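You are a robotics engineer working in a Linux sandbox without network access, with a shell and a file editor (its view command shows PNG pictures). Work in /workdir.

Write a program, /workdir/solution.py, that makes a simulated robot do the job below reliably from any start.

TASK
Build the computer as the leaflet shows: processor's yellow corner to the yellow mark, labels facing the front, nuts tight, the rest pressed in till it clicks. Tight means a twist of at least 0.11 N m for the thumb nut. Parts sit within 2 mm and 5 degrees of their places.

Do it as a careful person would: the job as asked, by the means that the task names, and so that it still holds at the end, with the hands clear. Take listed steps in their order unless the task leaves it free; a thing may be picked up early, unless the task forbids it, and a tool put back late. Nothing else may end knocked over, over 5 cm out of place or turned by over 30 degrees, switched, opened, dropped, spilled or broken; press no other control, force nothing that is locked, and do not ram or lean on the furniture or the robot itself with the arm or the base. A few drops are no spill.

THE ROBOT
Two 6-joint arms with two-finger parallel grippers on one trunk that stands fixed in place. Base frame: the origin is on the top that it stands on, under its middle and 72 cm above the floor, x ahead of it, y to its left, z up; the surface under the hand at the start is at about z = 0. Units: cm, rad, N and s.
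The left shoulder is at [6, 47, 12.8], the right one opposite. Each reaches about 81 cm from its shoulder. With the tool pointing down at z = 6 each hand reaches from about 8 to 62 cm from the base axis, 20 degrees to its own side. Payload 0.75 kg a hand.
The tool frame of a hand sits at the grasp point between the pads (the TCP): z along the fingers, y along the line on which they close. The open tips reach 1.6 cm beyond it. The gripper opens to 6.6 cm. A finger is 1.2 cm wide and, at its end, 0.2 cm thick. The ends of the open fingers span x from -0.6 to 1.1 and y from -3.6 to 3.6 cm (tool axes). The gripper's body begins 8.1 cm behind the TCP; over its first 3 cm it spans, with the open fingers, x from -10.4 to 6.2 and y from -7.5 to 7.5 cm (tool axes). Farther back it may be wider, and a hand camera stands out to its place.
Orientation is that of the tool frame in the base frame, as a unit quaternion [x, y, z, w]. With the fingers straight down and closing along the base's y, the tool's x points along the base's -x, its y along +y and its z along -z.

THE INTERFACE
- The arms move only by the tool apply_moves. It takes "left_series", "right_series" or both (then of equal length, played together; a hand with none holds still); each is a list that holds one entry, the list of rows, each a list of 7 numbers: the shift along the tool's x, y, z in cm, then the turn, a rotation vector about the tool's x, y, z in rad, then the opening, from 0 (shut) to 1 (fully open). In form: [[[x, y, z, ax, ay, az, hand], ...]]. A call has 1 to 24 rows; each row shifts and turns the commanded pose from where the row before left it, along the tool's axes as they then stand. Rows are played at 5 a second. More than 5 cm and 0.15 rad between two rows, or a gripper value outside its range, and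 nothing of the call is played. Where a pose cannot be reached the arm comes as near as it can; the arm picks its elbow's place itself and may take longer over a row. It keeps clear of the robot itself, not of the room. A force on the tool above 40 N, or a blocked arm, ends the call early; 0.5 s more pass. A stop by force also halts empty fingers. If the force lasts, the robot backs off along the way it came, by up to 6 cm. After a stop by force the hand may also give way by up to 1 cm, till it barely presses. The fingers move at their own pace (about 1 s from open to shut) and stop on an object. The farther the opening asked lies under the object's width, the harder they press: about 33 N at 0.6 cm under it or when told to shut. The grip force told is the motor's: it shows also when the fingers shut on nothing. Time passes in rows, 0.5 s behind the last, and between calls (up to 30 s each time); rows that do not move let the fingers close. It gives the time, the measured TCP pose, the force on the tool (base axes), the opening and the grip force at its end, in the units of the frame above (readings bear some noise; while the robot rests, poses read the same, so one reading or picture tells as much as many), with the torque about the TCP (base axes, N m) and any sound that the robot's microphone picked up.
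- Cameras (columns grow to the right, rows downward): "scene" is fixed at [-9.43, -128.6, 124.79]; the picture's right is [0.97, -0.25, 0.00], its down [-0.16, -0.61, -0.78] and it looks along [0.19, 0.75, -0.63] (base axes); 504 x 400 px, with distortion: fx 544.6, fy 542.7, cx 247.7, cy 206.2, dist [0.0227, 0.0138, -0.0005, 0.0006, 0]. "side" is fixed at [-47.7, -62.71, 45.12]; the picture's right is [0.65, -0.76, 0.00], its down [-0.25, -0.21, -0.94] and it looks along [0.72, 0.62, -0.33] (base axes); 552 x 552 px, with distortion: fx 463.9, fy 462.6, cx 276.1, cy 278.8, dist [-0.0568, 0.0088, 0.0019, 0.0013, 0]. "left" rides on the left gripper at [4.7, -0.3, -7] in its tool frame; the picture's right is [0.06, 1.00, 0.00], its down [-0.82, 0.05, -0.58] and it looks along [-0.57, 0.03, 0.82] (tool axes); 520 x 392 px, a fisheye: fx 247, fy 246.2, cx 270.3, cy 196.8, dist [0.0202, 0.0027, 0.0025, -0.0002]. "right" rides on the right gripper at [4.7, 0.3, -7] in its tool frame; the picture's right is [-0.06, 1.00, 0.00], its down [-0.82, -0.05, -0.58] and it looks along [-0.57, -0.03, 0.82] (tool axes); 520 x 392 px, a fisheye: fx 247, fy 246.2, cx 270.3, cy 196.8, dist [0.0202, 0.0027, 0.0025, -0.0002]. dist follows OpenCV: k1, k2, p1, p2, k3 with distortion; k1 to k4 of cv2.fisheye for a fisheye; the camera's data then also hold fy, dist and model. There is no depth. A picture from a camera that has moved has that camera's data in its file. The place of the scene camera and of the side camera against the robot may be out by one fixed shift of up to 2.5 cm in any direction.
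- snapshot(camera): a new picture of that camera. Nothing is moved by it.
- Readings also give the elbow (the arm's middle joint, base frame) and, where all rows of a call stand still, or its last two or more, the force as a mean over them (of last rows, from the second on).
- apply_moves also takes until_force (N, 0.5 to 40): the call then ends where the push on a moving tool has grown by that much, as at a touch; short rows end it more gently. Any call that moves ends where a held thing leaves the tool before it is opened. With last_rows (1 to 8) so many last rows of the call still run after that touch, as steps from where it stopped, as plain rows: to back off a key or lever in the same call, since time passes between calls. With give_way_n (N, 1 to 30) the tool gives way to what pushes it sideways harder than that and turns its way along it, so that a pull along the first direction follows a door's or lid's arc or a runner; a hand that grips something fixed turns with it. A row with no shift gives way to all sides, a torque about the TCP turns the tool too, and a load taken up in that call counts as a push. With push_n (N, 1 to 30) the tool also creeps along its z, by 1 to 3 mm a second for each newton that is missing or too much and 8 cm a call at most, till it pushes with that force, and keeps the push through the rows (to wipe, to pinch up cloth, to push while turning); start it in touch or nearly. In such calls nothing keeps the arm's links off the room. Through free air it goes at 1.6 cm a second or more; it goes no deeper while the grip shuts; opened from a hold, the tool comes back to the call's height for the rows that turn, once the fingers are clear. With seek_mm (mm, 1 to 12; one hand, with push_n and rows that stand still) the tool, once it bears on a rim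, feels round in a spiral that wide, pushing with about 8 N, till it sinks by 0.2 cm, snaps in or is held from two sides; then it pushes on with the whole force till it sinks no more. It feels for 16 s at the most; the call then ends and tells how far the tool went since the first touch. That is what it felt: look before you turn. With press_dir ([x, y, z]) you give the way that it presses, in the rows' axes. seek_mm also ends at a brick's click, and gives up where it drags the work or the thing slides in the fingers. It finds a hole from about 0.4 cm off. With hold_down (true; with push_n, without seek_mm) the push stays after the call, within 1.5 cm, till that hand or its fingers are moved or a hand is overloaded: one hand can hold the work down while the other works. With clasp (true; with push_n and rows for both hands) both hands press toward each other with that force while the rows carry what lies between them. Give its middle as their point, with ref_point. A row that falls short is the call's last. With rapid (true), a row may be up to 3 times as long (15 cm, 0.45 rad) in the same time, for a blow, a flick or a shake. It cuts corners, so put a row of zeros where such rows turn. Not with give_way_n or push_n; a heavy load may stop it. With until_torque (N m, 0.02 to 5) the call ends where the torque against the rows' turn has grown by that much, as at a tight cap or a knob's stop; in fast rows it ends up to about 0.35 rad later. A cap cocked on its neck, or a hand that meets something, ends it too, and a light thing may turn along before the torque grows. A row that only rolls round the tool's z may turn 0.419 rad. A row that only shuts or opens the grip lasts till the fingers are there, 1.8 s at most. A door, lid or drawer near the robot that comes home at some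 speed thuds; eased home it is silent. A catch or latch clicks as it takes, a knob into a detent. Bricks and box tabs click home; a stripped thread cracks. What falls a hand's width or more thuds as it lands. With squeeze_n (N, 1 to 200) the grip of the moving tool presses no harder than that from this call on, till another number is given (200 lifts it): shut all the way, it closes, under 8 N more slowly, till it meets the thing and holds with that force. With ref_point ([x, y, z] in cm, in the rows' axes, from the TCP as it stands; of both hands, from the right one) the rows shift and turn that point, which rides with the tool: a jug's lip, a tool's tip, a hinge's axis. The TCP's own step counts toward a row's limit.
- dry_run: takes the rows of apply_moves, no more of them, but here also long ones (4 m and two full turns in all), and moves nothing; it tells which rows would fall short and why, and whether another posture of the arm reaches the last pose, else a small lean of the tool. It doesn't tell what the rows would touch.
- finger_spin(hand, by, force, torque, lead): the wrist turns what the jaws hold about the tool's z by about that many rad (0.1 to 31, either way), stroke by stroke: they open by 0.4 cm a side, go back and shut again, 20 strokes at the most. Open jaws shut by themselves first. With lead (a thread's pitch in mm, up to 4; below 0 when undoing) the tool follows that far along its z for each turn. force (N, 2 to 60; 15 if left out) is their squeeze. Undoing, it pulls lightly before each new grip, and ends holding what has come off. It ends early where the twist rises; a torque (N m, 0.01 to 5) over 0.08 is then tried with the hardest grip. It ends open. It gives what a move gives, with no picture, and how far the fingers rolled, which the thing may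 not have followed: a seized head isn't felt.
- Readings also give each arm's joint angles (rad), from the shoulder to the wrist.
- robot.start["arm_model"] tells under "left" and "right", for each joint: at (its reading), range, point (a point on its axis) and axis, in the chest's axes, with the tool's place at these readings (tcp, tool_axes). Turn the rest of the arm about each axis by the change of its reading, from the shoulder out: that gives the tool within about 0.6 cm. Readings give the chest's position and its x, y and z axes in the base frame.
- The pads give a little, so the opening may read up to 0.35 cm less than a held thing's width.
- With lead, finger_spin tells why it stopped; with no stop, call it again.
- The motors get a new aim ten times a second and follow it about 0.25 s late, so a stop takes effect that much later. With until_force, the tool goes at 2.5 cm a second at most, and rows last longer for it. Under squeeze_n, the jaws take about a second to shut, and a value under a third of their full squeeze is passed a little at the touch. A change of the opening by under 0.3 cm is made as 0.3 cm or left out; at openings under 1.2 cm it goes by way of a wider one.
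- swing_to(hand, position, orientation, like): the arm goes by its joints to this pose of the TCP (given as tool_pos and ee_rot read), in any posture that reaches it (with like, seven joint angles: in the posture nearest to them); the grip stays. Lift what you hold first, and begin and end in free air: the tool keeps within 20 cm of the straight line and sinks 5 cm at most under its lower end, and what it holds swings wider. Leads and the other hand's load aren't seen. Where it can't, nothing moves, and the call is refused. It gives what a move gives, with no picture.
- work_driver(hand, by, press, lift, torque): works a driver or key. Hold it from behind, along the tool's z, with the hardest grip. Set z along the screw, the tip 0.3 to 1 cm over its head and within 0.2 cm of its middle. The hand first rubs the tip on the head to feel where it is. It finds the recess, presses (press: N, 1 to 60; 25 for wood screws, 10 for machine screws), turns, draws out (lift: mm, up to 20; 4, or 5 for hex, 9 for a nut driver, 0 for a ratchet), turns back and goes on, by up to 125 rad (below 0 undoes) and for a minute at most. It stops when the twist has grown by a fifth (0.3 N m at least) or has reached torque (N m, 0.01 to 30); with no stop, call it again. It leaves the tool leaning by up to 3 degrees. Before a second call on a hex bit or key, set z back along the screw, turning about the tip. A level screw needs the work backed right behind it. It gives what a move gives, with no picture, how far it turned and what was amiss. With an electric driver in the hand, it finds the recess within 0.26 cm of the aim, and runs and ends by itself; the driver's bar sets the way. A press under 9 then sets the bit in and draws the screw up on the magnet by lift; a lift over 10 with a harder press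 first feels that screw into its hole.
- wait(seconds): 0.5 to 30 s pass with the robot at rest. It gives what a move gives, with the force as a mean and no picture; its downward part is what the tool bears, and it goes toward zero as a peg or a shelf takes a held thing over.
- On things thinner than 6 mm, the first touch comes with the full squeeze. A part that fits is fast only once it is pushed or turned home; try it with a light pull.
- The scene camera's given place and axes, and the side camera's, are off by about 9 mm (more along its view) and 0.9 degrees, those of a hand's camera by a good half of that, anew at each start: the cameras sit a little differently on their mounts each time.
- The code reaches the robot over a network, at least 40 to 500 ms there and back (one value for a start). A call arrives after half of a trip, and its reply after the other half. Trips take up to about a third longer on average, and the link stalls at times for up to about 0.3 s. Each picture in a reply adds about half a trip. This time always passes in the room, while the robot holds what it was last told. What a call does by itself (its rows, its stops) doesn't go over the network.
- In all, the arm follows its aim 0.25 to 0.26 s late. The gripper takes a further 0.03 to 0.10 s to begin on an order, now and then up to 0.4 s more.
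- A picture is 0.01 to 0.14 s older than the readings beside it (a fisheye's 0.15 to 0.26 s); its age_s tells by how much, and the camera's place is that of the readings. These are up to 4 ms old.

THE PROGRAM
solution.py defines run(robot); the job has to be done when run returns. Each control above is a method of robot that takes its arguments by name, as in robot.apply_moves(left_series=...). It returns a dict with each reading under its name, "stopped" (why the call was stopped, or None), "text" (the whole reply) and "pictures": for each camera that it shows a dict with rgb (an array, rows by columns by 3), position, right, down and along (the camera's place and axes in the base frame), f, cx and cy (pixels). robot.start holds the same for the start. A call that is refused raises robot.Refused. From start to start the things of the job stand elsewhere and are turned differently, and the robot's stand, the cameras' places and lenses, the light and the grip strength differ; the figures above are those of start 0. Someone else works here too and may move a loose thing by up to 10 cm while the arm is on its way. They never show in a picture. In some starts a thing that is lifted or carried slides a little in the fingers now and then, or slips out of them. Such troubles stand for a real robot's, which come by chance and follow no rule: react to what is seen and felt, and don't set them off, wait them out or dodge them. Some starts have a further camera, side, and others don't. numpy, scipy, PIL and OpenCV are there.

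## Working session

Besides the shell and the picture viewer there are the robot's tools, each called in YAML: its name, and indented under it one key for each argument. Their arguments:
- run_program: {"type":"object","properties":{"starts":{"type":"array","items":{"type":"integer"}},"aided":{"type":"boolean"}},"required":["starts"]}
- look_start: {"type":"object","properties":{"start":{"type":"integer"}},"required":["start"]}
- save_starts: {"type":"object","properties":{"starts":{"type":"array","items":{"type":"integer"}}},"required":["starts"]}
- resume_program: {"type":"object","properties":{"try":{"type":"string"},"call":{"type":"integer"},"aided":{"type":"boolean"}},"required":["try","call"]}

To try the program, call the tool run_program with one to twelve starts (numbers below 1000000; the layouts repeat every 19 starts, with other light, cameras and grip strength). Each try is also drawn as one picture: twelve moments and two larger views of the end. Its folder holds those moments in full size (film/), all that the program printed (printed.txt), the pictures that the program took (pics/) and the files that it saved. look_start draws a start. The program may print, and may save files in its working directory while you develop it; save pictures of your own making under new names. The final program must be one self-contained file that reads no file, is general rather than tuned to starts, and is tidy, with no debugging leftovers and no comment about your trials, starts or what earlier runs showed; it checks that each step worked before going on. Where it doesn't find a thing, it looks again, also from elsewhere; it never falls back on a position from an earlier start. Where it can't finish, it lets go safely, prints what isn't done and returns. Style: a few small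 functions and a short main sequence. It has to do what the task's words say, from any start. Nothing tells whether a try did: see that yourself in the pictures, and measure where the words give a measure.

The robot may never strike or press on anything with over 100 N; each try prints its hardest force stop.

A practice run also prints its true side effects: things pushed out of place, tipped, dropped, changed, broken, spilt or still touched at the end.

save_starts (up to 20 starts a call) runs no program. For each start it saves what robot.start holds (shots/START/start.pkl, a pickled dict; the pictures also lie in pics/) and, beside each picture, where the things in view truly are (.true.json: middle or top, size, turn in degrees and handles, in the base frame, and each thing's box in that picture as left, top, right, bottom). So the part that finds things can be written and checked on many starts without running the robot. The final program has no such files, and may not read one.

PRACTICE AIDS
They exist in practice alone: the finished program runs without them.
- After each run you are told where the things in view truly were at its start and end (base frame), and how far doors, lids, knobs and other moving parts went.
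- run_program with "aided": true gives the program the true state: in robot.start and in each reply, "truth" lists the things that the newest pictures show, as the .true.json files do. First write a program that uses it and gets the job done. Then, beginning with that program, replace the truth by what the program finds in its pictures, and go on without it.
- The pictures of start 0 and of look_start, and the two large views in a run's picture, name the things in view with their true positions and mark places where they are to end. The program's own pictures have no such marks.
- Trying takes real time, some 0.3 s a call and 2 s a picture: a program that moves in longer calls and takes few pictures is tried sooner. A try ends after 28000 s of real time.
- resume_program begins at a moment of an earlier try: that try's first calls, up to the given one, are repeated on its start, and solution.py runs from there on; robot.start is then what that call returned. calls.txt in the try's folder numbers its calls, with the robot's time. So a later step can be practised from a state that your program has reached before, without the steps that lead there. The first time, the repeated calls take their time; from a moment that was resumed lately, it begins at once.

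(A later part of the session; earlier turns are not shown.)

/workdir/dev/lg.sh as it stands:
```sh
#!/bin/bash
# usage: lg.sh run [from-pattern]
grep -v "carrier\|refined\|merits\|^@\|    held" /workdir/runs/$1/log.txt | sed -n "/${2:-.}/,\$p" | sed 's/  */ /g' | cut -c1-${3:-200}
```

```bash
cd /workdir; for s in 34 37 47 49; do echo == $s; dev/lg.sh 053_start$s "^thumb" 300 | awk '/^fan/{exit} 1' | grep -v "lined\|^thumb\|straddle\|^ entered" | sed 's/\[ /[/g' | cut -c1-230; done
```

```text
== 34
 lean 0.1 j3 1.23
 5.7 1.67 -0.26 11.4 1.67 -0.27 17.1 1.67 -0.31 22.8 1.67 -0.30 28.5 1.67 -0.32 34.1 1.66 -0.36 35.3* 1.66 -0.34 twists [-0. 0. 0. -0. -0. -0.02 0.03 -0.02 0.01] 1.66
 38.1 1.65 -0.11 38.5* 1.65 -0.04 twists [0.09 0.13 0.15 0.21 0.12 0.12 0.08 0.1 0.14] 1.65
 twists [0.09 0.12 0.1 0.13 0.2 0.17 0.05 0.05 0.1 ] 1.65
 ## off right [-1.31 -0.1 0.07] [15.44 -5.95 9.48 8.74 1.42 37.43]
 lean 0.1 j3 1.37
 5.7 1.67 -0.15 11.4 1.67 -0.09 17.1 1.67 0.06 22.7 1.65 0.15 28.4 1.67 0.22 34.1 1.67 0.25 36.9 1.65 -0.04 39.8 1.66 -0.05 42.6 1.65 -0.14 45.4 1.66 0.01 48.2 1.65 -0.13 51.0 1.63 -0.04 53.8 1.65 -0.07 56.0* 1.66 -0.12 twists [0.
 twists [0.1 0.18 0.18 0.19 0.13 0.11 0.2 0.21 0.2 ] 1.66
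 lean 0.2 j3 1.41
 5.7 1.67 -0.20 11.3 1.67 -0.22 17.0 1.67 -0.03 22.7 1.67 -0.01 28.3 1.65 0.02 34.0 1.67 0.03 36.8 1.64 0.04 39.6 1.65 0.04 40.7* 1.66 -0.07 twists [0.16 0.1 0.23 0.15 0.09 0.05 0.15 0.21 0.2 ] 1.63
 twists [0.13 0.13 0.2 0.24 0.19 0.17 0.12 0.14 0.13] 1.65
 lean 0.2 j3 1.19
 5.7 1.67 -0.20 11.4 1.67 -0.17 17.0 1.68 -0.15 22.7 1.68 -0.23 28.4 1.68 -0.26 34.1 1.67 -0.25 36.9 1.66 -0.24 37.6* 1.63 0.19 twists [-0.01 -0. 0.02 -0. 0.01 0.01 -0. 0.08 0.07] 1.65
 ## ['stopped in row 22 (left hand): the held thing left the tool; the commanded pose is now the measured one'] [33.41 4.73 8.1 ] [-1.01 0.6 1.19 0.02 1.39 -0.08]
 40.3* 0.00 -0.06!! the thumb nut slipped from the fingers ['', '']
== 37
 lean 3.0 j3 0.79
 5.7 1.68 0.01 11.4 1.68 -0.13 17.1 1.68 0.10 22.8 1.68 -0.01 28.5 1.68 0.06 34.2 1.68 -0.24 37.0 1.64 -0.12 39.8 1.64 -0.10 ## ['stopped in row 23 (right hand): the held thing left the tool; the commanded pose is now the measured
 42.6* 0.00 0.01!! the thumb nut slipped from the fingers ['', '']
 moved [0.49 -3.33 0.03 0. 0. 0.02] 0.32
 lean 3.0 j3 0.74
 ## ['stopped in row 6 (right hand): the held thing left the tool; the commanded pose is now the measured one'] [37.5 0.2 8.23] [0.99 0.82 0.78 0.03 1.46 -2.23]
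 43.3* 0.00 0.12!! the thumb nut slipped from the fingers ['', '']
 lean 3.0 j3 0.65
 ## ['stopped in row 12 (right hand): the held thing left the tool; the commanded pose is now the measured one'] [37.72 1.42 8.31] [0.99 0.88 0.66 0.04 1.51 -1.52]
 44.6* 0.00 0.18!! the thumb nut slipped from the fingers ['', '']
 lean 3.2 j3 0.75
 47.4 1.64 0.21 50.2 1.64 0.09 53.0 1.64 0.20 55.4* 1.64 0.02 twists [0.21 0.22 0.16 0.12 0.14 0.23 0.23 0.14 0.13] 1.68
 twists [0.19 0.18 0.19 0.18 0.12 0.15 0.22 0.25 0.16] 1.68
 lean 0.1 j3 1.47
 5.7 1.68 0.06 11.4 1.68 0.08 17.0 1.68 0.15 22.7 1.68 -0.23 28.4 1.68 -0.10 34.0 1.64 -0.05 34.4* 1.64 0.12 twists [0.05 -0.04 0.06 0.02 0.06 0.06 0.05 0.02 0.05] 1.64
 34.6* 1.64 0.09 twists [-0.03 -0.02 0.01 0.02 0. 0. -0.02 -0.03 -0.01] 1.64
 37.4 1.64 0.04 40.2 1.64 0.00 43.0 1.64 0.14 45.9 1.64 0.04 48.7 1.64 0.02 49.3* 1.64 0.09 twists [0.1 0.14 0.06 0.1 0.17 0.19 0.11 0.04 0.12] 1.64
 twists [0.2 0.13 0.11 0.13 0.15 0.21 0.22 0.11 0.14] 1.64
 lean 3.1 j3 1.03
 5.7 1.68 -0.09 11.3 1.68 -0.13 17.0 1.68 0.08 22.7 1.68 0.26 28.3 1.68 -0.07 34.0 1.68 -0.05 36.8 1.64 -0.22 39.7 1.64 -0.17 42.0* 1.64 0.01 twists [0.21 0.23 0.13 0.09 0.11 0.12 0.18 0.2 0.19] 1.68
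 twists [0.11 0.16 0.18 0.25 0.14 0.08 0.11 0.21 0.25] 1.68
 lean 0.2 j3 1.27
 5.7 1.68 -0.16 11.3 1.68 -0.14 17.0 1.68 -0.10 22.7 1.68 -0.10 28.3 1.68 -0.19 34.0 1.68 -0.23 36.8 1.64 -0.24 39.7 1.64 -0.28 42.5 1.64 -0.04 45.3 1.64 -0.19 46.2* 1.64 -0.11 twists [0.19 0.27 0.14 0.06 0.12 0.14 0.18 0.14 0.09]
 twists [0.12 0.16 0.16 0.11 0.09 0.09 0.2 0.25 0.19] 1.64
== 47
 lean 3.0 j3 0.77
 5.7 1.68 -0.29 11.4 1.58 -0.15 17.1 1.68 -0.03 22.8 1.68 -0.17 28.4 1.68 -0.07 34.1 1.68 0.12 37.0 1.66 -0.10 37.7* 1.66 0.09 twists [0.1 0.07 0.13 0.16 0.15 0.1 0.09 0.17 0.15] 1.66
 twists [0.19 0.15 0.18 0.11 0.14 0.13 0.2 0.2 0.18] 1.62
 lean 0.0 j3 1.5
 5.7 1.66 -0.13 11.4 1.68 -0.12 17.0 1.68 -0.02 22.7 1.66 -0.11 28.4 1.68 -0.01 34.1 1.66 0.04 34.5* 1.63 -0.12 twists [0.06 0.01 0.03 0.02 0.03 0.03 -0. 0.04 0.04] 1.65
 35.4* 1.65 -0.12 twists [0.05 0.02 0.01 0.12 0.04 0.12 -0.03 -0.01 0.1 ] 1.65
 twists [-0.02 -0.01 -0.06 0.01 0.1 0.07 0.05 0.03 0. ] 1.65
 twists [-0.02 0.1 0.09 0.1 0.14 0.15 0.03 0.04 0.07] 1.65
 twists [0.21 0.25 0.21 0.21 0.2 0.07 0.13 0.27 0.24] 1.63
 lean 3.0 j3 1.08
 5.7 1.68 -0.40 11.4 1.68 -0.40 17.1 1.68 -0.14 22.8 1.68 -0.15 28.5 1.68 -0.22 34.2 1.68 -0.23 37.0 1.65 0.17 39.8 1.66 0.22 42.7 1.65 -0.01 45.4* 1.66 0.06 twists [0.24 0.26 0.17 0.19 0.12 0.17 0.27 0.25 0.21] 1.68
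 twists [0.11 0.24 0.21 0.14 0.18 0.07 0.21 0.21 0.25] 1.66
!! the thumb nut did not go in ['', '']
 lean 0.1 j3 1.3
 5.7 1.68 -0.31 11.3 1.68 -0.12 17.0 1.66 -0.10 22.7 1.68 -0.07 28.3 1.66 -0.08 34.0 1.68 -0.06 36.9 1.65 -0.05 39.7 1.65 0.02 42.5 1.65 0.07 44.5* 1.65 -0.08 twists [0.11 0.11 0.11 0.12 0.14 0.17 0.21 0.21 0.11] 1.65
 twists [0.15 0.26 0.21 0.11 0.16 0.22 0.16 0.2 0.21] 1.65
== 49
!! the thumb nut did not go in ['', '']
 lean 3.1 j3 0.75
 5.7 1.68 -0.11 11.4 1.68 0.16 17.1 1.68 -0.21 22.8 1.68 -0.05 28.5 1.68 0.07 34.1 1.68 0.17 37.0 1.65 -0.01 39.8 1.65 0.18 ## ['stopped in row 23 (right hand): the held thing left the tool; the commanded pose is now the measured 
 42.5* 0.00 -0.11!! the thumb nut slipped from the fingers ['', '']
 lean 3.2 j3 0.62
 ## ['stopped in row 17 (right hand): the held thing left the tool; the commanded pose is now the measured one'] [38.5 1.74 8.05] [0.99 0.91 0.61 -0.02 1.55 -0.73]
 44.6* 0.00 -0.07!! the thumb nut slipped from the fingers ['', '']
 lean 3.1 j3 0.69
 47.4 1.65 0.01 48.8* 1.68 -0.27 twists [0.13 0.13 0.13 0.22 0.13 0.16 0.06 0.15 0.19] 1.65
 twists [0.15 0.08 0.12 0.17 0.18 0.16 0.16 0.12 0.15] 1.65
 ## off left [-1.39 -0.09 -0.08] [0. 0.53 -8.96 -0.18 16.92 26.74]
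 lean 0.1 j3 1.45
 5.7 1.68 -0.12 11.3 1.68 -0.12 17.0 1.68 -0.12 22.6 1.68 -0.12 28.3 1.68 -0.06 34.0 1.65 -0.06 36.8 1.62 -0.00 38.1* 1.65 -0.13 twists [0.08 0.06 0.07 0.1 0.16 0.15 0.16 0.11 0.06] 1.62
 twists [0.14 0.11 0.14 0.15 0.04 0.09 0.16 0.15 0.11] 1.65
 lean 3.0 j3 1.02
 5.7 1.68 -0.07 11.4 1.68 -0.11 17.1 1.68 -0.18 22.8 1.68 -0.18 28.5 1.68 -0.12 34.1 1.68 0.09 37.0 1.65 -0.00 39.8 1.65 -0.05 42.6 1.65 -0.04 45.4 1.65 -0.00 48.2 1.65 0.14 51.1 0.59 -0.05!! the thumb nut slipped from the fingers
 lean 3.1 j3 0.95
 53.9 1.65 -0.19 56.7 1.65 0.16 ## ['stopped in row 16 (right hand): the held thing left the tool; the commanded pose is now the measured one'] [32.06 1.75 8.41] [1.09 0.71 0.97 -0.01 1.39 -1.05]
 58.5* 0.00 0.30!! the thumb nut slipped from the fingers ['', '']
 lean 3.0 j3 1.03
 61.3 1.65 0.08 64.1 1.65 0.14 66.9 1.65 0.16 69.7 1.65 -0.04 69.8* 1.65 0.07 twists [0.19 0.17 0.13 0.16 0.1 0.22 0.1 0.1 0.14] 1.65
 twists [0.2 0.21 0.12 0.08 0.11 0.25 0.15 0.14 0.17] 1.65
 lean 0.0 j3 1.25
 5.7 1.68 -0.09 11.3 1.68 -0.17 17.0 1.68 -0.23 22.7 1.68 -0.25 28.4 1.68 -0.17 34.1 1.68 -0.19 35.1* 1.65 -0.01 twists [0.01 0.01 -0.04 -0.04 -0.06 -0.02 -0.05 -0.05 -0. ] 1.65
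 35.8* 1.65 -0.20 twists [0.03 0.08 -0.01 -0.01 0.07 0.03 0.04 -0.02 0.03] 1.62
 twists [0.01 -0.02 0.02 0.07 0. -0.02 0.02 -0.08 0.03] 1.65
 38.6 1.65 -0.24 ## ['stopped in row 19 (left hand): the held thing left the tool; the commanded pose is now the measured one'] [38.58 9.93 8.45] [-0.87 0.56 1.24 0.05 1.38 -0.49]
 41.0* 0.00 0.19!! the thumb nut slipped from the fingers ['', '']
```

```bash
cd /workdir; ls; wc -l src/*.py; df -h . | tail -1
```

```text
dev
exp.py
mont.py
pics
runs
shots
solution.py
src
start0
summ.py
tmp
   212 src/arm.py
   156 src/cell.py
   263 src/finder.py
    83 src/geo.py
    55 src/model.py
    87 src/parts.py
   156 src/plan.py
   126 src/search.py
   119 src/solid.py
    57 src/space.py
    85 src/survey.py
   154 src/vision.py
   495 src/work.py
    93 src/world.py
  2141 total
/dev/vda        252G   27G   55G  34% /
```

```bash
cd /workdir; cat src/work.py
```

```text
from plan import *

import builtins; mark = lambda cell, tag: builtins.MARK(cell, tag)  # dbg


# ---------------------------------------------------------------- taking, passing and carrying parts

PAD = TIP - 0.4 * Z


def reach(arm, goal, step=2.5, exact=0.05):
    """Moves the tool straight to a pose, allowing for the error seen in the last pictures; it may touch down a little short of it."""
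    goal, bias, heights = goal @ inv(arm.trim), arm.bias, []
    slack = np.clip(30 * arm.scatter(arm.joints)[2] - 0.12, 0, 0.2)
    for attempt in range(7):
        played = arm.line(goal, step)
        (far, angle), within = apart(arm.tool, goal), exact + 0.008 * attempt
        heights.append((arm.tool - goal)[2, 3] - slack)
        if played and far < 2 * within + slack / 2 and angle < 15 * within and np.hypot(*(arm.tool - goal)[:2, 3]) < within:
            return
        if not played or (attempt and min(heights) > 0.08 and sum(heights) > 0.5 and heights[-1] > heights[-2] - 0.1):
            note('    blocked', np.array(heights), (arm.tool - goal)[:3, 3], arm.reply['stopped'])  # dbg
            arm.bias = bias * played
            arm.relax()
            if played and heights[-1] < 0.38:
                return
            raise Trouble(f"the {arm.side} hand was held up")


def press_in(arm, home, most):
    """Presses straight down toward a tool pose, harder and harder, until there is a click or the fingers slip past it."""
    force = 0
    while force <= most and not arm.clicked and (height := (arm.tool - home)[2, 3]) > -0.25:
        played = arm.line(shift(z=height - 0.15) @ home, push=-force * Z)
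        note(f"  {force}N {(arm.tool - home)[:3, 3]}", 'CLICK' * arm.clicked, arm.reply['stopped'] or '', end='')  # dbg
        force += 4 * (height - (arm.tool - home)[2, 3] < 0.1) if played else 99
    note('')  # dbg
    arm.relax()


def hold(arm, part, at, loose):
    part.put(at, loose, 0.04, loose, 0.015, loose / 3, 0.015, holder=arm, pivot=PAD)
    arm.load, part.proofs = part, []


def close_on(arm, part, number, grasp):
    """Shuts the fingers on a part, which centres it between them; tells whether they hold it."""
    width, at = part.kind.grasps[1][number], held_at(part) if part.holder else part.at
    arm.grip(0)
    if not width - 0.5 < arm.width < width + 0.25:
        note('    width', arm.width)  # dbg
        arm.grip(arm.width + 1.2)
        return False
    hold(arm, part, from_twist(to_twist(inv(arm.tool @ arm.trim) @ at @ grasp) * (1, 0, 1, 0, 1, 0)) @ inv(grasp), 0.15)
    part.grasp = number
    return True


def withdraw(arm):
    """Backs the open fingers off along their length, or upward where that is not possible."""
    tool = arm.tool @ arm.trim
    for goal in (tool @ shift(z=-3.5), shift(z=3.5) @ tool, tool @ shift(z=-2)):
        if np.all(np.isfinite(arm.straight(goal))):
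            return reach(arm, goal, 1.2, 1)


def let_go(arm, gap):
    """Opens the fingers by a gap a side and backs off; the part is taken to stay where it is."""
    part, at = arm.load, held_at(arm.load)
    arm.grip(arm.width + 0.15 + 2 * gap)
    arm.load = None
    part.put(at, 0.2, 0.05)
    withdraw(arm)


def ease_out(arm):
    """Draws a part up out of its slot, rocking it a little so that it does not wedge."""
    tips = arm.tool @ shift(*TIP)
    poses = [shift(z=0.16 * row) @ tips @ turn(0, (2, 0, -2, 0)[row % 4]) @ shift(*-TIP) for row in range(14)]
    arm.follow(arm.ik(np.repeat(poses, 2, 0)))


def straddle(cell, arm, part, aim):
    """Lowers the open fingers around a part; where their tips come close to what it lies on, they feel their way down onto that."""
    def headroom(tool):
        points = hand_points(tool, arm.width)
        return (points[:, 2] - cell.ground([part]).height(points)).min()

    grounded = headroom(aim) < 0.1 and carry(aim, TIP)[2] < 0.9
    reach(arm, aim @ shift(z=-1.2), 1.2, 0.12)
    reach(arm, shift(z=0.25 if grounded else -0.05) @ aim, 1.5, 0.07)
    note('    straddle', round(headroom(aim), 2), (arm.tool @ arm.trim - aim)[:3, 3], end='')  # dbg
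    if grounded:
        arm.clicked = False
        press_in(arm, shift(z=-0.2) @ aim @ inv(arm.trim), 4)
        part.put(shift(z=headroom(arm.tool @ arm.trim)) @ part.at, 0.3, 0.05)
    elif part.kind.lands and (arm.tool @ arm.trim - aim)[2, 3] > 0.04:
        reach(arm, shift(z=-0.1) @ aim, 1.5, 0.07)


def pick(cell, arm, part, shots, number, options):
    """Takes a lying part by the numbered grasp and lifts it."""
    grasp, opening = part.kind.grasps[0][number], part.kind.grasps[1][number] + 2 * options.gap[number]
    aim, middle = options.at[number] @ grasp, carry(part.at, part.shape.middle)
    part.tried.append(number)
    cell.clear_away(cell.other(arm))
    arm.grip(opening)
    cell.go(arm, arm.ik(aim @ shift(z=-3)))
    cell.widen(arm)
    part.put(options.at[number], 0.3, 0.05)
    if refine(cell, shots + cell.shoot(arm), part)[1] < 0.45 or np.linalg.norm(carry(part.at, part.shape.middle) - middle) > 0.6:
        raise Trouble(f"the {part.name} is not where it was")
    part.put(min(part.at @ part.kind.alike, key=lambda at: apart(at @ grasp, aim)[1]), 0.3, 0.05)
    racked = part.mat and part.shape.high[2] > 1 and part.at[2, 2] > 0.8 and part in riders(cell, part.mat, part.mat.at)
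    arm.grip(opening)
    straddle(cell, arm, part, part.at @ grasp)
    if not close_on(arm, part, number, grasp):
        withdraw(arm)
        raise Trouble(f"the {part.name} was missed")
    taken = arm.tool @ arm.trim
    if racked:
        ease_out(arm)
    arm.line(shift(z=4) @ taken @ inv(arm.trim), 1.0, 0 * Z)
    if (arm.tool @ arm.trim - taken)[2, 3] < 2.6 or (racked and not in_place(cell, cell.shoot(arm), part.mat)[0]):
        note('    lifted', (arm.tool @ arm.trim - taken)[:3, 3])  # dbg
        arm.line(taken @ inv(arm.trim), 0.5, 0 * Z)
        let_go(arm, options.gap[number])
        raise Trouble(f"the {part.name} is stuck")
    part.tried.pop()
    measure_held(cell, part, [arm], keep=True)


def search_hand(cell, shots, part):
    """Tries where a part may have slid to between the pads."""
    evidence, tool = [Evidence(shot, staged(shot, known(cell, [part]))) for shot in shots], part.holder.tool @ part.holder.trim
    slides = [tool @ shift(*PAD + RANDOM.normal(size=3) * (0.5, 0, 0.5)) @ turn(1, RANDOM.normal() * 12) @ shift(*-PAD) @ part.at for _ in range(300)]
    off = to_twist(shift(*-PAD) @ inv(tool) @ match(evidence, part.shape, np.array(slides), 0.2, 0.04)[0] @ inv(part.at) @ shift(*PAD))
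    return shift(*PAD) @ from_twist(off * (1, 0, 1, 0, 1, 0)) @ shift(*-PAD) @ part.at


def measure_held(cell, part, arms, keep=False):
    """Measures how a part sits in the hand, also by the pictures kept of it unless it has slid since; gives the new ones."""
    arm, shots = part.holder, cell.shoot(*arms)
    if arm.width < part.kind.grasps[1][part.grasp] - 0.5:
        raise Trouble(f"the {part.name} has slipped out")

    def test(reaches):
        return hits([outline for outline in measure(cell, part.proofs + shots, part, reaches) if outline.shot in shots], part)

    found, at = test((7, 4, 3, 2)), part.at
    for search in (False, True):
        if found.mean() < 0.6:
            steady = dict(vars(part))
            hold(arm, part, search_hand(cell, shots, part) if search else at, 0.4)
            slid = test((12, 7, 4, 3, 2))
            slid.sum() >= 1.25 * found.sum() + 12 and note('    slid?', search, found.sum(), len(found), slid.sum(), len(slid), to_twist(inv(at) @ part.at))  # dbg
            if slid.sum() < 1.25 * found.sum() + 12:
                vars(part).update(steady)
                slid = test((3, 2))
            found = slid
    part.proofs += shots * keep
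    (keep or found.mean() < .6) and note('    held', found.sum(), len(found), carry(inv(part.at), TIP), to_twist(inv(part.at) @ inv(part.kind.grasps[0][part.grasp]))[3:] * 57)  # dbg
    if found.mean() < 0.25 and len(found) > 60:
        raise Trouble(f"the {part.name} is not seen in the hand")
    return shots


def watch(cell, part, shunned=()):
    """Takes the free hand to where its camera tells most of a held part."""
    arm, watcher, foot = part.holder, cell.other(part.holder), held_at(part)[None, :3, 3]
    choices = np.concatenate([cell.viewpoints(watcher, foot, near, near + 8, cell.figure(arm) + list(shunned), 30, 15) for near in (13, 21, 29)])
    cell.go(watcher, telling(cell, watcher, part, choices, insight(cell, arm, None, part)))
    cell.widen(watcher)


def inspect(cell, part):
    """Measures a held part afresh, over the bare table."""
    arm = part.holder
    cell.clear_away(cell.other(arm))
    cell.go(arm, arm.ik(shift(z=4) @ resting(cell, part) @ inv(part.at)))
    watch(cell, part)
    hold(arm, part, part.at, 0.3)
    measure_held(cell, part, cell.arms, keep=True)
    cell.clear_away(cell.other(arm))


def hand_over(cell, part, number):
    """Passes the held part to the other hand, which takes it by the numbered grasp."""
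    giver, taker = part.holder, cell.other(part.holder)
    grasp, width = (column[number] for column in part.kind.grasps[:2])
    at = meeting(cell, part, giver, inv(part.at), grasp)
    if at is None:
        raise Trouble(f"no place to pass the {part.name} on")
    cell.clear_away(taker)
    cell.go(giver, giver.ik(at @ inv(part.at)))
    taker.grip(width + 2.4)
    cell.go(taker, taker.ik(held_at(part) @ grasp @ shift(z=-5)))
    for back, gap, exact in ((2.2, 1.2, 0.15), (0, 0.7, 0.1)):
        measure_held(cell, part, cell.arms)
        taker.grip(width + 2 * gap)
        reach(taker, held_at(part) @ grasp @ shift(z=-back), 1.2, exact)
    if not close_on(taker, part, number, grasp):
        withdraw(taker)
        raise Trouble(f"the {part.name} was missed in passing it on")
    giver.load = None
    giver.grip(giver.width + 1.4)
    withdraw(giver)
    measure_held(cell, part, cell.arms, keep=True)


def set_down(cell, part, at, gap):
    """Stands the held part on the table."""
    arm, tool = part.holder, at @ inv(part.at)
    cell.go(arm, arm.ik(shift(z=2.5) @ tool))
    reach(arm, shift(z=0.7) @ tool, 1.2, 0.2)
    arm.line(tool, 0.4, -2 * Z)
    let_go(arm, gap)
    part.grasp = part.grasp if at[2, 2] > 0.96 else None


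# ---------------------------------------------------------------- fitting parts

def check_hold(part, planned):
    """Makes sure that a part sits in the hand about as by the planned grasp."""
    slide, angle = apart(planned @ shift(*TIP), inv(part.at) @ shift(*TIP))
    if slide > 0.8 or angle > 11:
        raise Trouble(f"the {part.name} has slid in the fingers")


def line_up(cell, part, seat, planned):
    """Brings a held part right over its seat (in the board's frame), watched by both cameras."""
    arm, over = part.holder, lambda height: shift(z=part.kind.entry + height) @ cell.board.at @ seat @ inv(part.at)
    cell.go(arm, arm.ik(over(1.6)))
    watch(cell, part, cell.figure(arm, arm.ik(over(-part.kind.entry))))
    for attempt in range(6):
        shots = measure_held(cell, part, cell.arms)
        if not attempt and find_again(cell, shots, cell.board):
            raise Trouble("the board has been moved")
        check_hold(part, planned)
        off = to_twist(inv(over(0.35) @ part.at) @ held_at(part))
        if attempt and np.hypot(*off[:2]) < 0.05 + 0.01 * attempt and np.linalg.norm(off[3:]) < 0.015 + 0.002 * attempt:
            break
        reach(arm, over(0.35), 1.0)
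    note('  lined', attempt, off[:3], np.degrees(off[3:]).round(1))  # dbg


def insert(cell, part, seat):
    """Lowers a lined-up part into its socket and pushes it as far as the hold allows; takes it back if it stands on the rim."""
    arm, entry = part.holder, part.kind.entry
    arm.clicked, home = False, cell.board.at @ seat @ inv(arm.trim @ part.at)
    for attempt in range(4):
        if attempt:
            reach(arm, shift(z=entry + 0.35) @ home @ arm.trim, 1.0)
        arm.line(shift(z=max(entry - 0.4, 0)) @ home, 0.5, 0 * Z)
        note('    entered', (arm.tool - home)[:3, 3], end='')  # dbg
        if arm.clicked or entry < 0.5 or np.hypot(*(arm.tool - home)[:2, 3]) < 0.14 + 0.02 * attempt:
            break
    press_in(arm, home, part.kind.push)
    if arm.clicked or entry < 0.5:
        return
    if part.kind.push > 12:
        measure_held(cell, part, cell.arms)
    off = to_twist(inv(cell.board.at @ seat) @ held_at(part))
    part.kind.push > 12 and note('    after', off * (1, 1, 1, 57, 57, 57))  # dbg
    if off[2] > entry - 0.17 or (part.shape is MEMORY and off[2] > 0.25 and (part.attempts < 2 or abs(off[0]) > 0.13 or off[2] > 0.6)):
        reach(arm, shift(z=1.5) @ arm.tool @ arm.trim, 1.0, 1)
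        raise Trouble(f"the {part.name} did not go in")


def deliver(cell, part, shots):
    """Takes a part to its seat and fastens it, or takes it one leg nearer; tells whether it is fast."""
    plan, final = next_leg(cell, part)
    note(part.name, ''.join(arm.side[0] for arm, _ in plan.chain), round(plan.cost, 1), 'tilt', round(np.degrees(np.arccos(min(plan.steepness, 1)))), '' if final else 'relay')  # dbg
    planned = part.grasps[0][plan.chain[-1][1]]
    if not part.holder:
        pick(cell, plan.chain[0][0], part, shots, plan.chain[0][1], plan.pick)
    for _, number in plan.chain[1:]:
        hand_over(cell, part, number)
    check_hold(part, planned)
    if not final:
        set_down(cell, part, plan.goal, plan.gap)
        return False
    seat = inv(cell.board.at) @ plan.goal
    line_up(cell, part, seat, planned)
    mark(cell, 'over')  # dbg
    arm, part.presses = part.holder, 0
    insert(cell, part, seat)
    let_go(arm, plan.gap)
    mark(cell, 'let')  # dbg
    return (arm.clicked and part.kind.presser is not None) or fasten(cell, part)


def hover(cell, part, tools, width, rise):
    """Takes the better placed hand, open, to just above the best of some tool poses (part's frame); gives the arm and that pose."""
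    poses = (seating(cell, part) @ part.kind.alike)[:, None] @ tools
    poses = shift(z=np.clip(offset(cell, part)[1], 0, part.kind.entry)) @ poses[poses[..., 2, 2] < -0.85]
    costs = [access(cell, arm, cell.board.at @ poses, np.full(len(poses), width), cell.ground([part]), rise)[0] + 10 * poses[:, 2, 2] for arm in cell.arms]
    side, number = np.unravel_index(np.argmin(costs), np.shape(costs))
    if not np.isfinite(costs[side][number]):
        raise Trouble(f"no way to get at the {part.name}")
    arm = cell.arms[side]
    cell.clear_away(cell.other(arm))
    cell.go(arm, arm.ik(shift(z=rise) @ cell.board.at @ poses[number]))
    cell.widen(arm)
    shots = cell.shoot(arm)
    measure(cell, shots, None, (8, 5, 3, 2))
    if find_again(cell, shots, cell.board):
        raise Trouble("the board has been moved")
    return arm, cell.board.at @ poses[number]


def press_home(cell, part):
    """Presses a part that lies in its socket with two fingertips; tells whether it clicked."""
    spot, axis, spread = part.kind.presser
    arm, aim = hover(cell, part, pose(np.roll(np.eye(3), axis - 1, 0), spot + 0.4 * Z) @ SWIVELS @ shift(*-TIP), spread, 2.8)
    arm.grip(spread)
    reach(arm, aim, 1.0, 0.1)
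    arm.clicked, part.presses = False, part.presses + 1
    arm.line(shift(z=-0.4) @ arm.tool, 0.5, 0 * Z)
    press_in(arm, shift(z=part.seat[2, 3] + spot[2] - carry(aim, TIP)[2]) @ aim @ inv(arm.trim), 32)
    withdraw(arm)
    return arm.clicked


STROKE, FREE_TURN = 2.85, 33                    # rad: the wrist's roll to either side, and how far a nut turns well short of its seat
NUT_GRIP, NUT_OFFSET, NUT_CLEAR = 3.15, 0.28, 3.1   # cm: the tips' height on a nut, its distance from the roll axis in a firm grip, the opening


def take_nut(arm, aim, squeeze):
    """Winds the open hand back and grips the head of a nut anew."""
    arm.grip(NUT_CLEAR)
    arm.roll(-STROKE)
    for attempt in range(2):
        off = (arm.tool - aim)[:3, 3]
        if attempt or np.hypot(*off[:2]) > 0.16 or abs(off[2]) > 0.35:
            reach(arm, aim, 1.0, 0.09)
        arm.grip(0, squeeze_n=squeeze)
        if 1.55 < arm.width < 2.0 and abs((arm.tool - aim)[2, 3]) < 0.5:
            return
        arm.grip(NUT_CLEAR)
    raise Trouble("the thumb nut was missed")


def run_down(arm, part, head):
    """Turns a nut by one stroke: a long and quick one, or near its seat a slow one in a firm grip. Tells whether it met the seat."""
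    if part.turned < FREE_TURN:
        take_nut(arm, head @ shift(x=-0.1), 22)
        arm.line(shift(z=-0.06) @ arm.tool, push=-2 * Z)
        free = arm.roll(STROKE, until_torque=0.06)
    else:
        take_nut(arm, head @ shift(x=-NUT_OFFSET), 200)
        free = arm.follow(arm.ik(arm.tool @ shift(x=NUT_OFFSET) @ pose(rot(2, 0.135 * np.arange(22))) @ shift(x=-NUT_OFFSET)), -2 * Z, until_torque=0.06)
    part.turned += arm.read[5] + STROKE
    note(f"    {part.turned:.1f}{'' if free else '*'} {arm.width:.2f} {arm.tool[2, 3] - head[2, 3]:.2f}", end='')  # dbg
    if arm.width < 1.5:
        raise Trouble("the thumb nut slipped from the fingers")
    arm.relax()
    return not free


def twist_tight(arm):
    """Turns a seated nut on slowly, till the fingers slip on it; gives the twist (N m) that it took, less the wrist's friction."""
    twists = []
    for _ in range(9):
        arm.roll(arm.aim[5] + 0.08, 0.03, 2)
        twists.append(arm.twist() - 0.035)
    note('    twists', np.array(twists), arm.width)  # dbg
    return np.sort(twists)[-3:].mean()


def tighten(cell, part):
    """Takes a nut that stands on its stud from straight above and turns it, stroke by stroke; tells whether it is tight."""
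    arm, aim = hover(cell, part, shift(z=NUT_GRIP) @ np.array([turn(1, 0), turn(1, 3)]) @ DOWN @ shift(z=-TIP[2]), 1.77, 1.9)
    aim, travel, arm.trim = aim @ inv(arm.trim), aim[2, 3] - part.seat[2, 3] - NUT_GRIP - TIP[2], np.eye(4)
    aim = aim @ turn(2, np.degrees(arm.offset.value[5] - STROKE - arm.ik(aim)[5]))
    arm.grip(NUT_CLEAR)
    arm.roll(-STROKE)
    reach(arm, shift(z=1.4) @ aim, 1.0, 0.14)
    note('    lean', np.degrees(np.arccos(-aim[2, 2])).round(1), 'j3', arm.ik(aim)[2].round(2))  # dbg
    seated, firm = False, 0
    try:
        for _ in range(20):
            head = shift(z=-min(0.0105 * part.turned, travel)) @ aim
            if not seated:
                seated = run_down(arm, part, head)
                continue
            take_nut(arm, head @ shift(x=-NUT_OFFSET), 200)
            twist = twist_tight(arm)
            if arm.width < 1.5:
                raise Trouble("the thumb nut slipped from the fingers")
            seated, firm = twist > 0.06, firm + (twist > 0.125)
            if firm == 2:
                break
        part.turned *= seated
        return seated
    finally:
        arm.grip(NUT_CLEAR, squeeze_n=200)
        withdraw(arm)


def fasten(cell, part):
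    """Presses or screws home a part that lies loose at its seat; tells whether that was done."""
    return tighten(cell, part) if part.shape is NUT else part.kind.presser and press_home(cell, part)


def seating(cell, part):
    """The seat of a part in the board's frame, turned as the part lies."""
    return min(part.seat @ part.kind.alike, key=lambda seat: apart(cell.board.at @ seat, part.at)[1])


def offset(cell, part):
    """How a lying part is off its seat: sideways and upward (cm) and in angle (degrees)."""
    off = inv(cell.board.at @ seating(cell, part)) @ part.at
    return np.hypot(*off[:2, 3]), off[2, 3], np.degrees(np.arccos(min(off[2, 2], 1))) if part.kind.alike is ROUND else apart(off, np.eye(4))[1]


def advance(cell, part):
    """Takes the next step with a part, by where it is; tells whether it is built in."""
    if part.holder:
        inspect(cell, part)
        return deliver(cell, part, None)
    if part.turned:
        return tighten(cell, part)
    shots = pinpoint(cell, part)
    if part.shape is BEEPER and not part.presses:
        tell_ends(cell, part, shots)
    aside, up, angle = offset(cell, part)
    if aside < 3: note('  seen', np.array([aside, up, angle]))  # dbg
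    if part.kind.play:
        return np.all(np.less((aside, up, angle), part.kind.play)) or deliver(cell, part, shots)
    if part.presses > 1 and part.kind.presser and np.all(np.less((aside, up, angle), (0.2, 0.15, 5))):
        return True
    jammed = part.presses > 1 and up > 0.2
    return fasten(cell, part) if aside < 0.35 and up < part.kind.entry + 0.2 and angle < 10 and not jammed else deliver(cell, part, shots)


def recover(cell):
    """Notes what has been lost from the hands, and backs them off from what they are close to."""
    for arm in cell.arms:
        part = arm.load
        if part and (arm.lost or arm.width < part.kind.grasps[1][part.grasp] - 0.5):
            part.put(shift(*held_at(part)[:2, 3]), 1)
            arm.load = None
        arm.lost = False
        if cell.room(arm, arm.joints[None], cell.ground()) < 1:
            with contextlib.suppress(Trouble):
                reach(arm, shift(z=2) @ arm.tool @ arm.trim, 1.0, 1) if arm.load else withdraw(arm)


def build(cell, step):
    """Builds in the parts of one step, which from then on count as pieces of the board. One that cannot be taken waits for the others."""
    while step:
        part = step[0]
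        part.attempts += 1
        builtins.CUR[0] = cell.parts.index(part)  # dbg
        if part.attempts > 14:
            raise Trouble(f"the {part.name} could not be built in")
        try:
            if part.holder and part.attempts % 4 == 0 and part.kind.stands:
                set_down(cell, part, resting(cell, part), 0.5)
            if advance(cell, part):
                at = seating(cell, step.pop(0))
                cell.board.shape, part.base = Shape(*cell.board.shape.solids, *[solid.moved(at) for solid in part.shape.solids]), None
                mark(cell, 'in')  # dbg
        except (Trouble, ValueError) as trouble:
            print(f"{part.name}: trying again, as {trouble}")
            isinstance(trouble, ValueError) and __import__('traceback').print_exc(limit=-4, file=__import__('sys').stdout)  # dbg
            note(f"!! {trouble}", [(arm.reply['stopped'] or '')[:70] for arm in cell.arms]); mark(cell, 'trouble')  # dbg
            recover(cell)
            if not part.holder and part not in riders(cell, cell.board, cell.board.at):
                step.append(step.pop(0))


def retire(cell):
    """Empties both hands and takes them out of the way."""
    for arm in cell.arms:
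        with contextlib.suppress(Trouble):
            if arm.load:
                set_down(cell, arm.load, resting(cell, arm.load), 0.5)
            cell.clear_away(arm)
            cell.widen(arm)


# ---------------------------------------------------------------- the job

def run(robot):
    cell = Cell(robot)
    try:
        survey(cell)
        for step in cell.steps:
            build(cell, step)
        print("All parts are built in.")
    except (Trouble, robot.Refused) as trouble:
        print(f"Stopping, as {trouble}. Not built in: {', '.join(part.name for step in cell.steps for part in step)}.")
    retire(cell)
```

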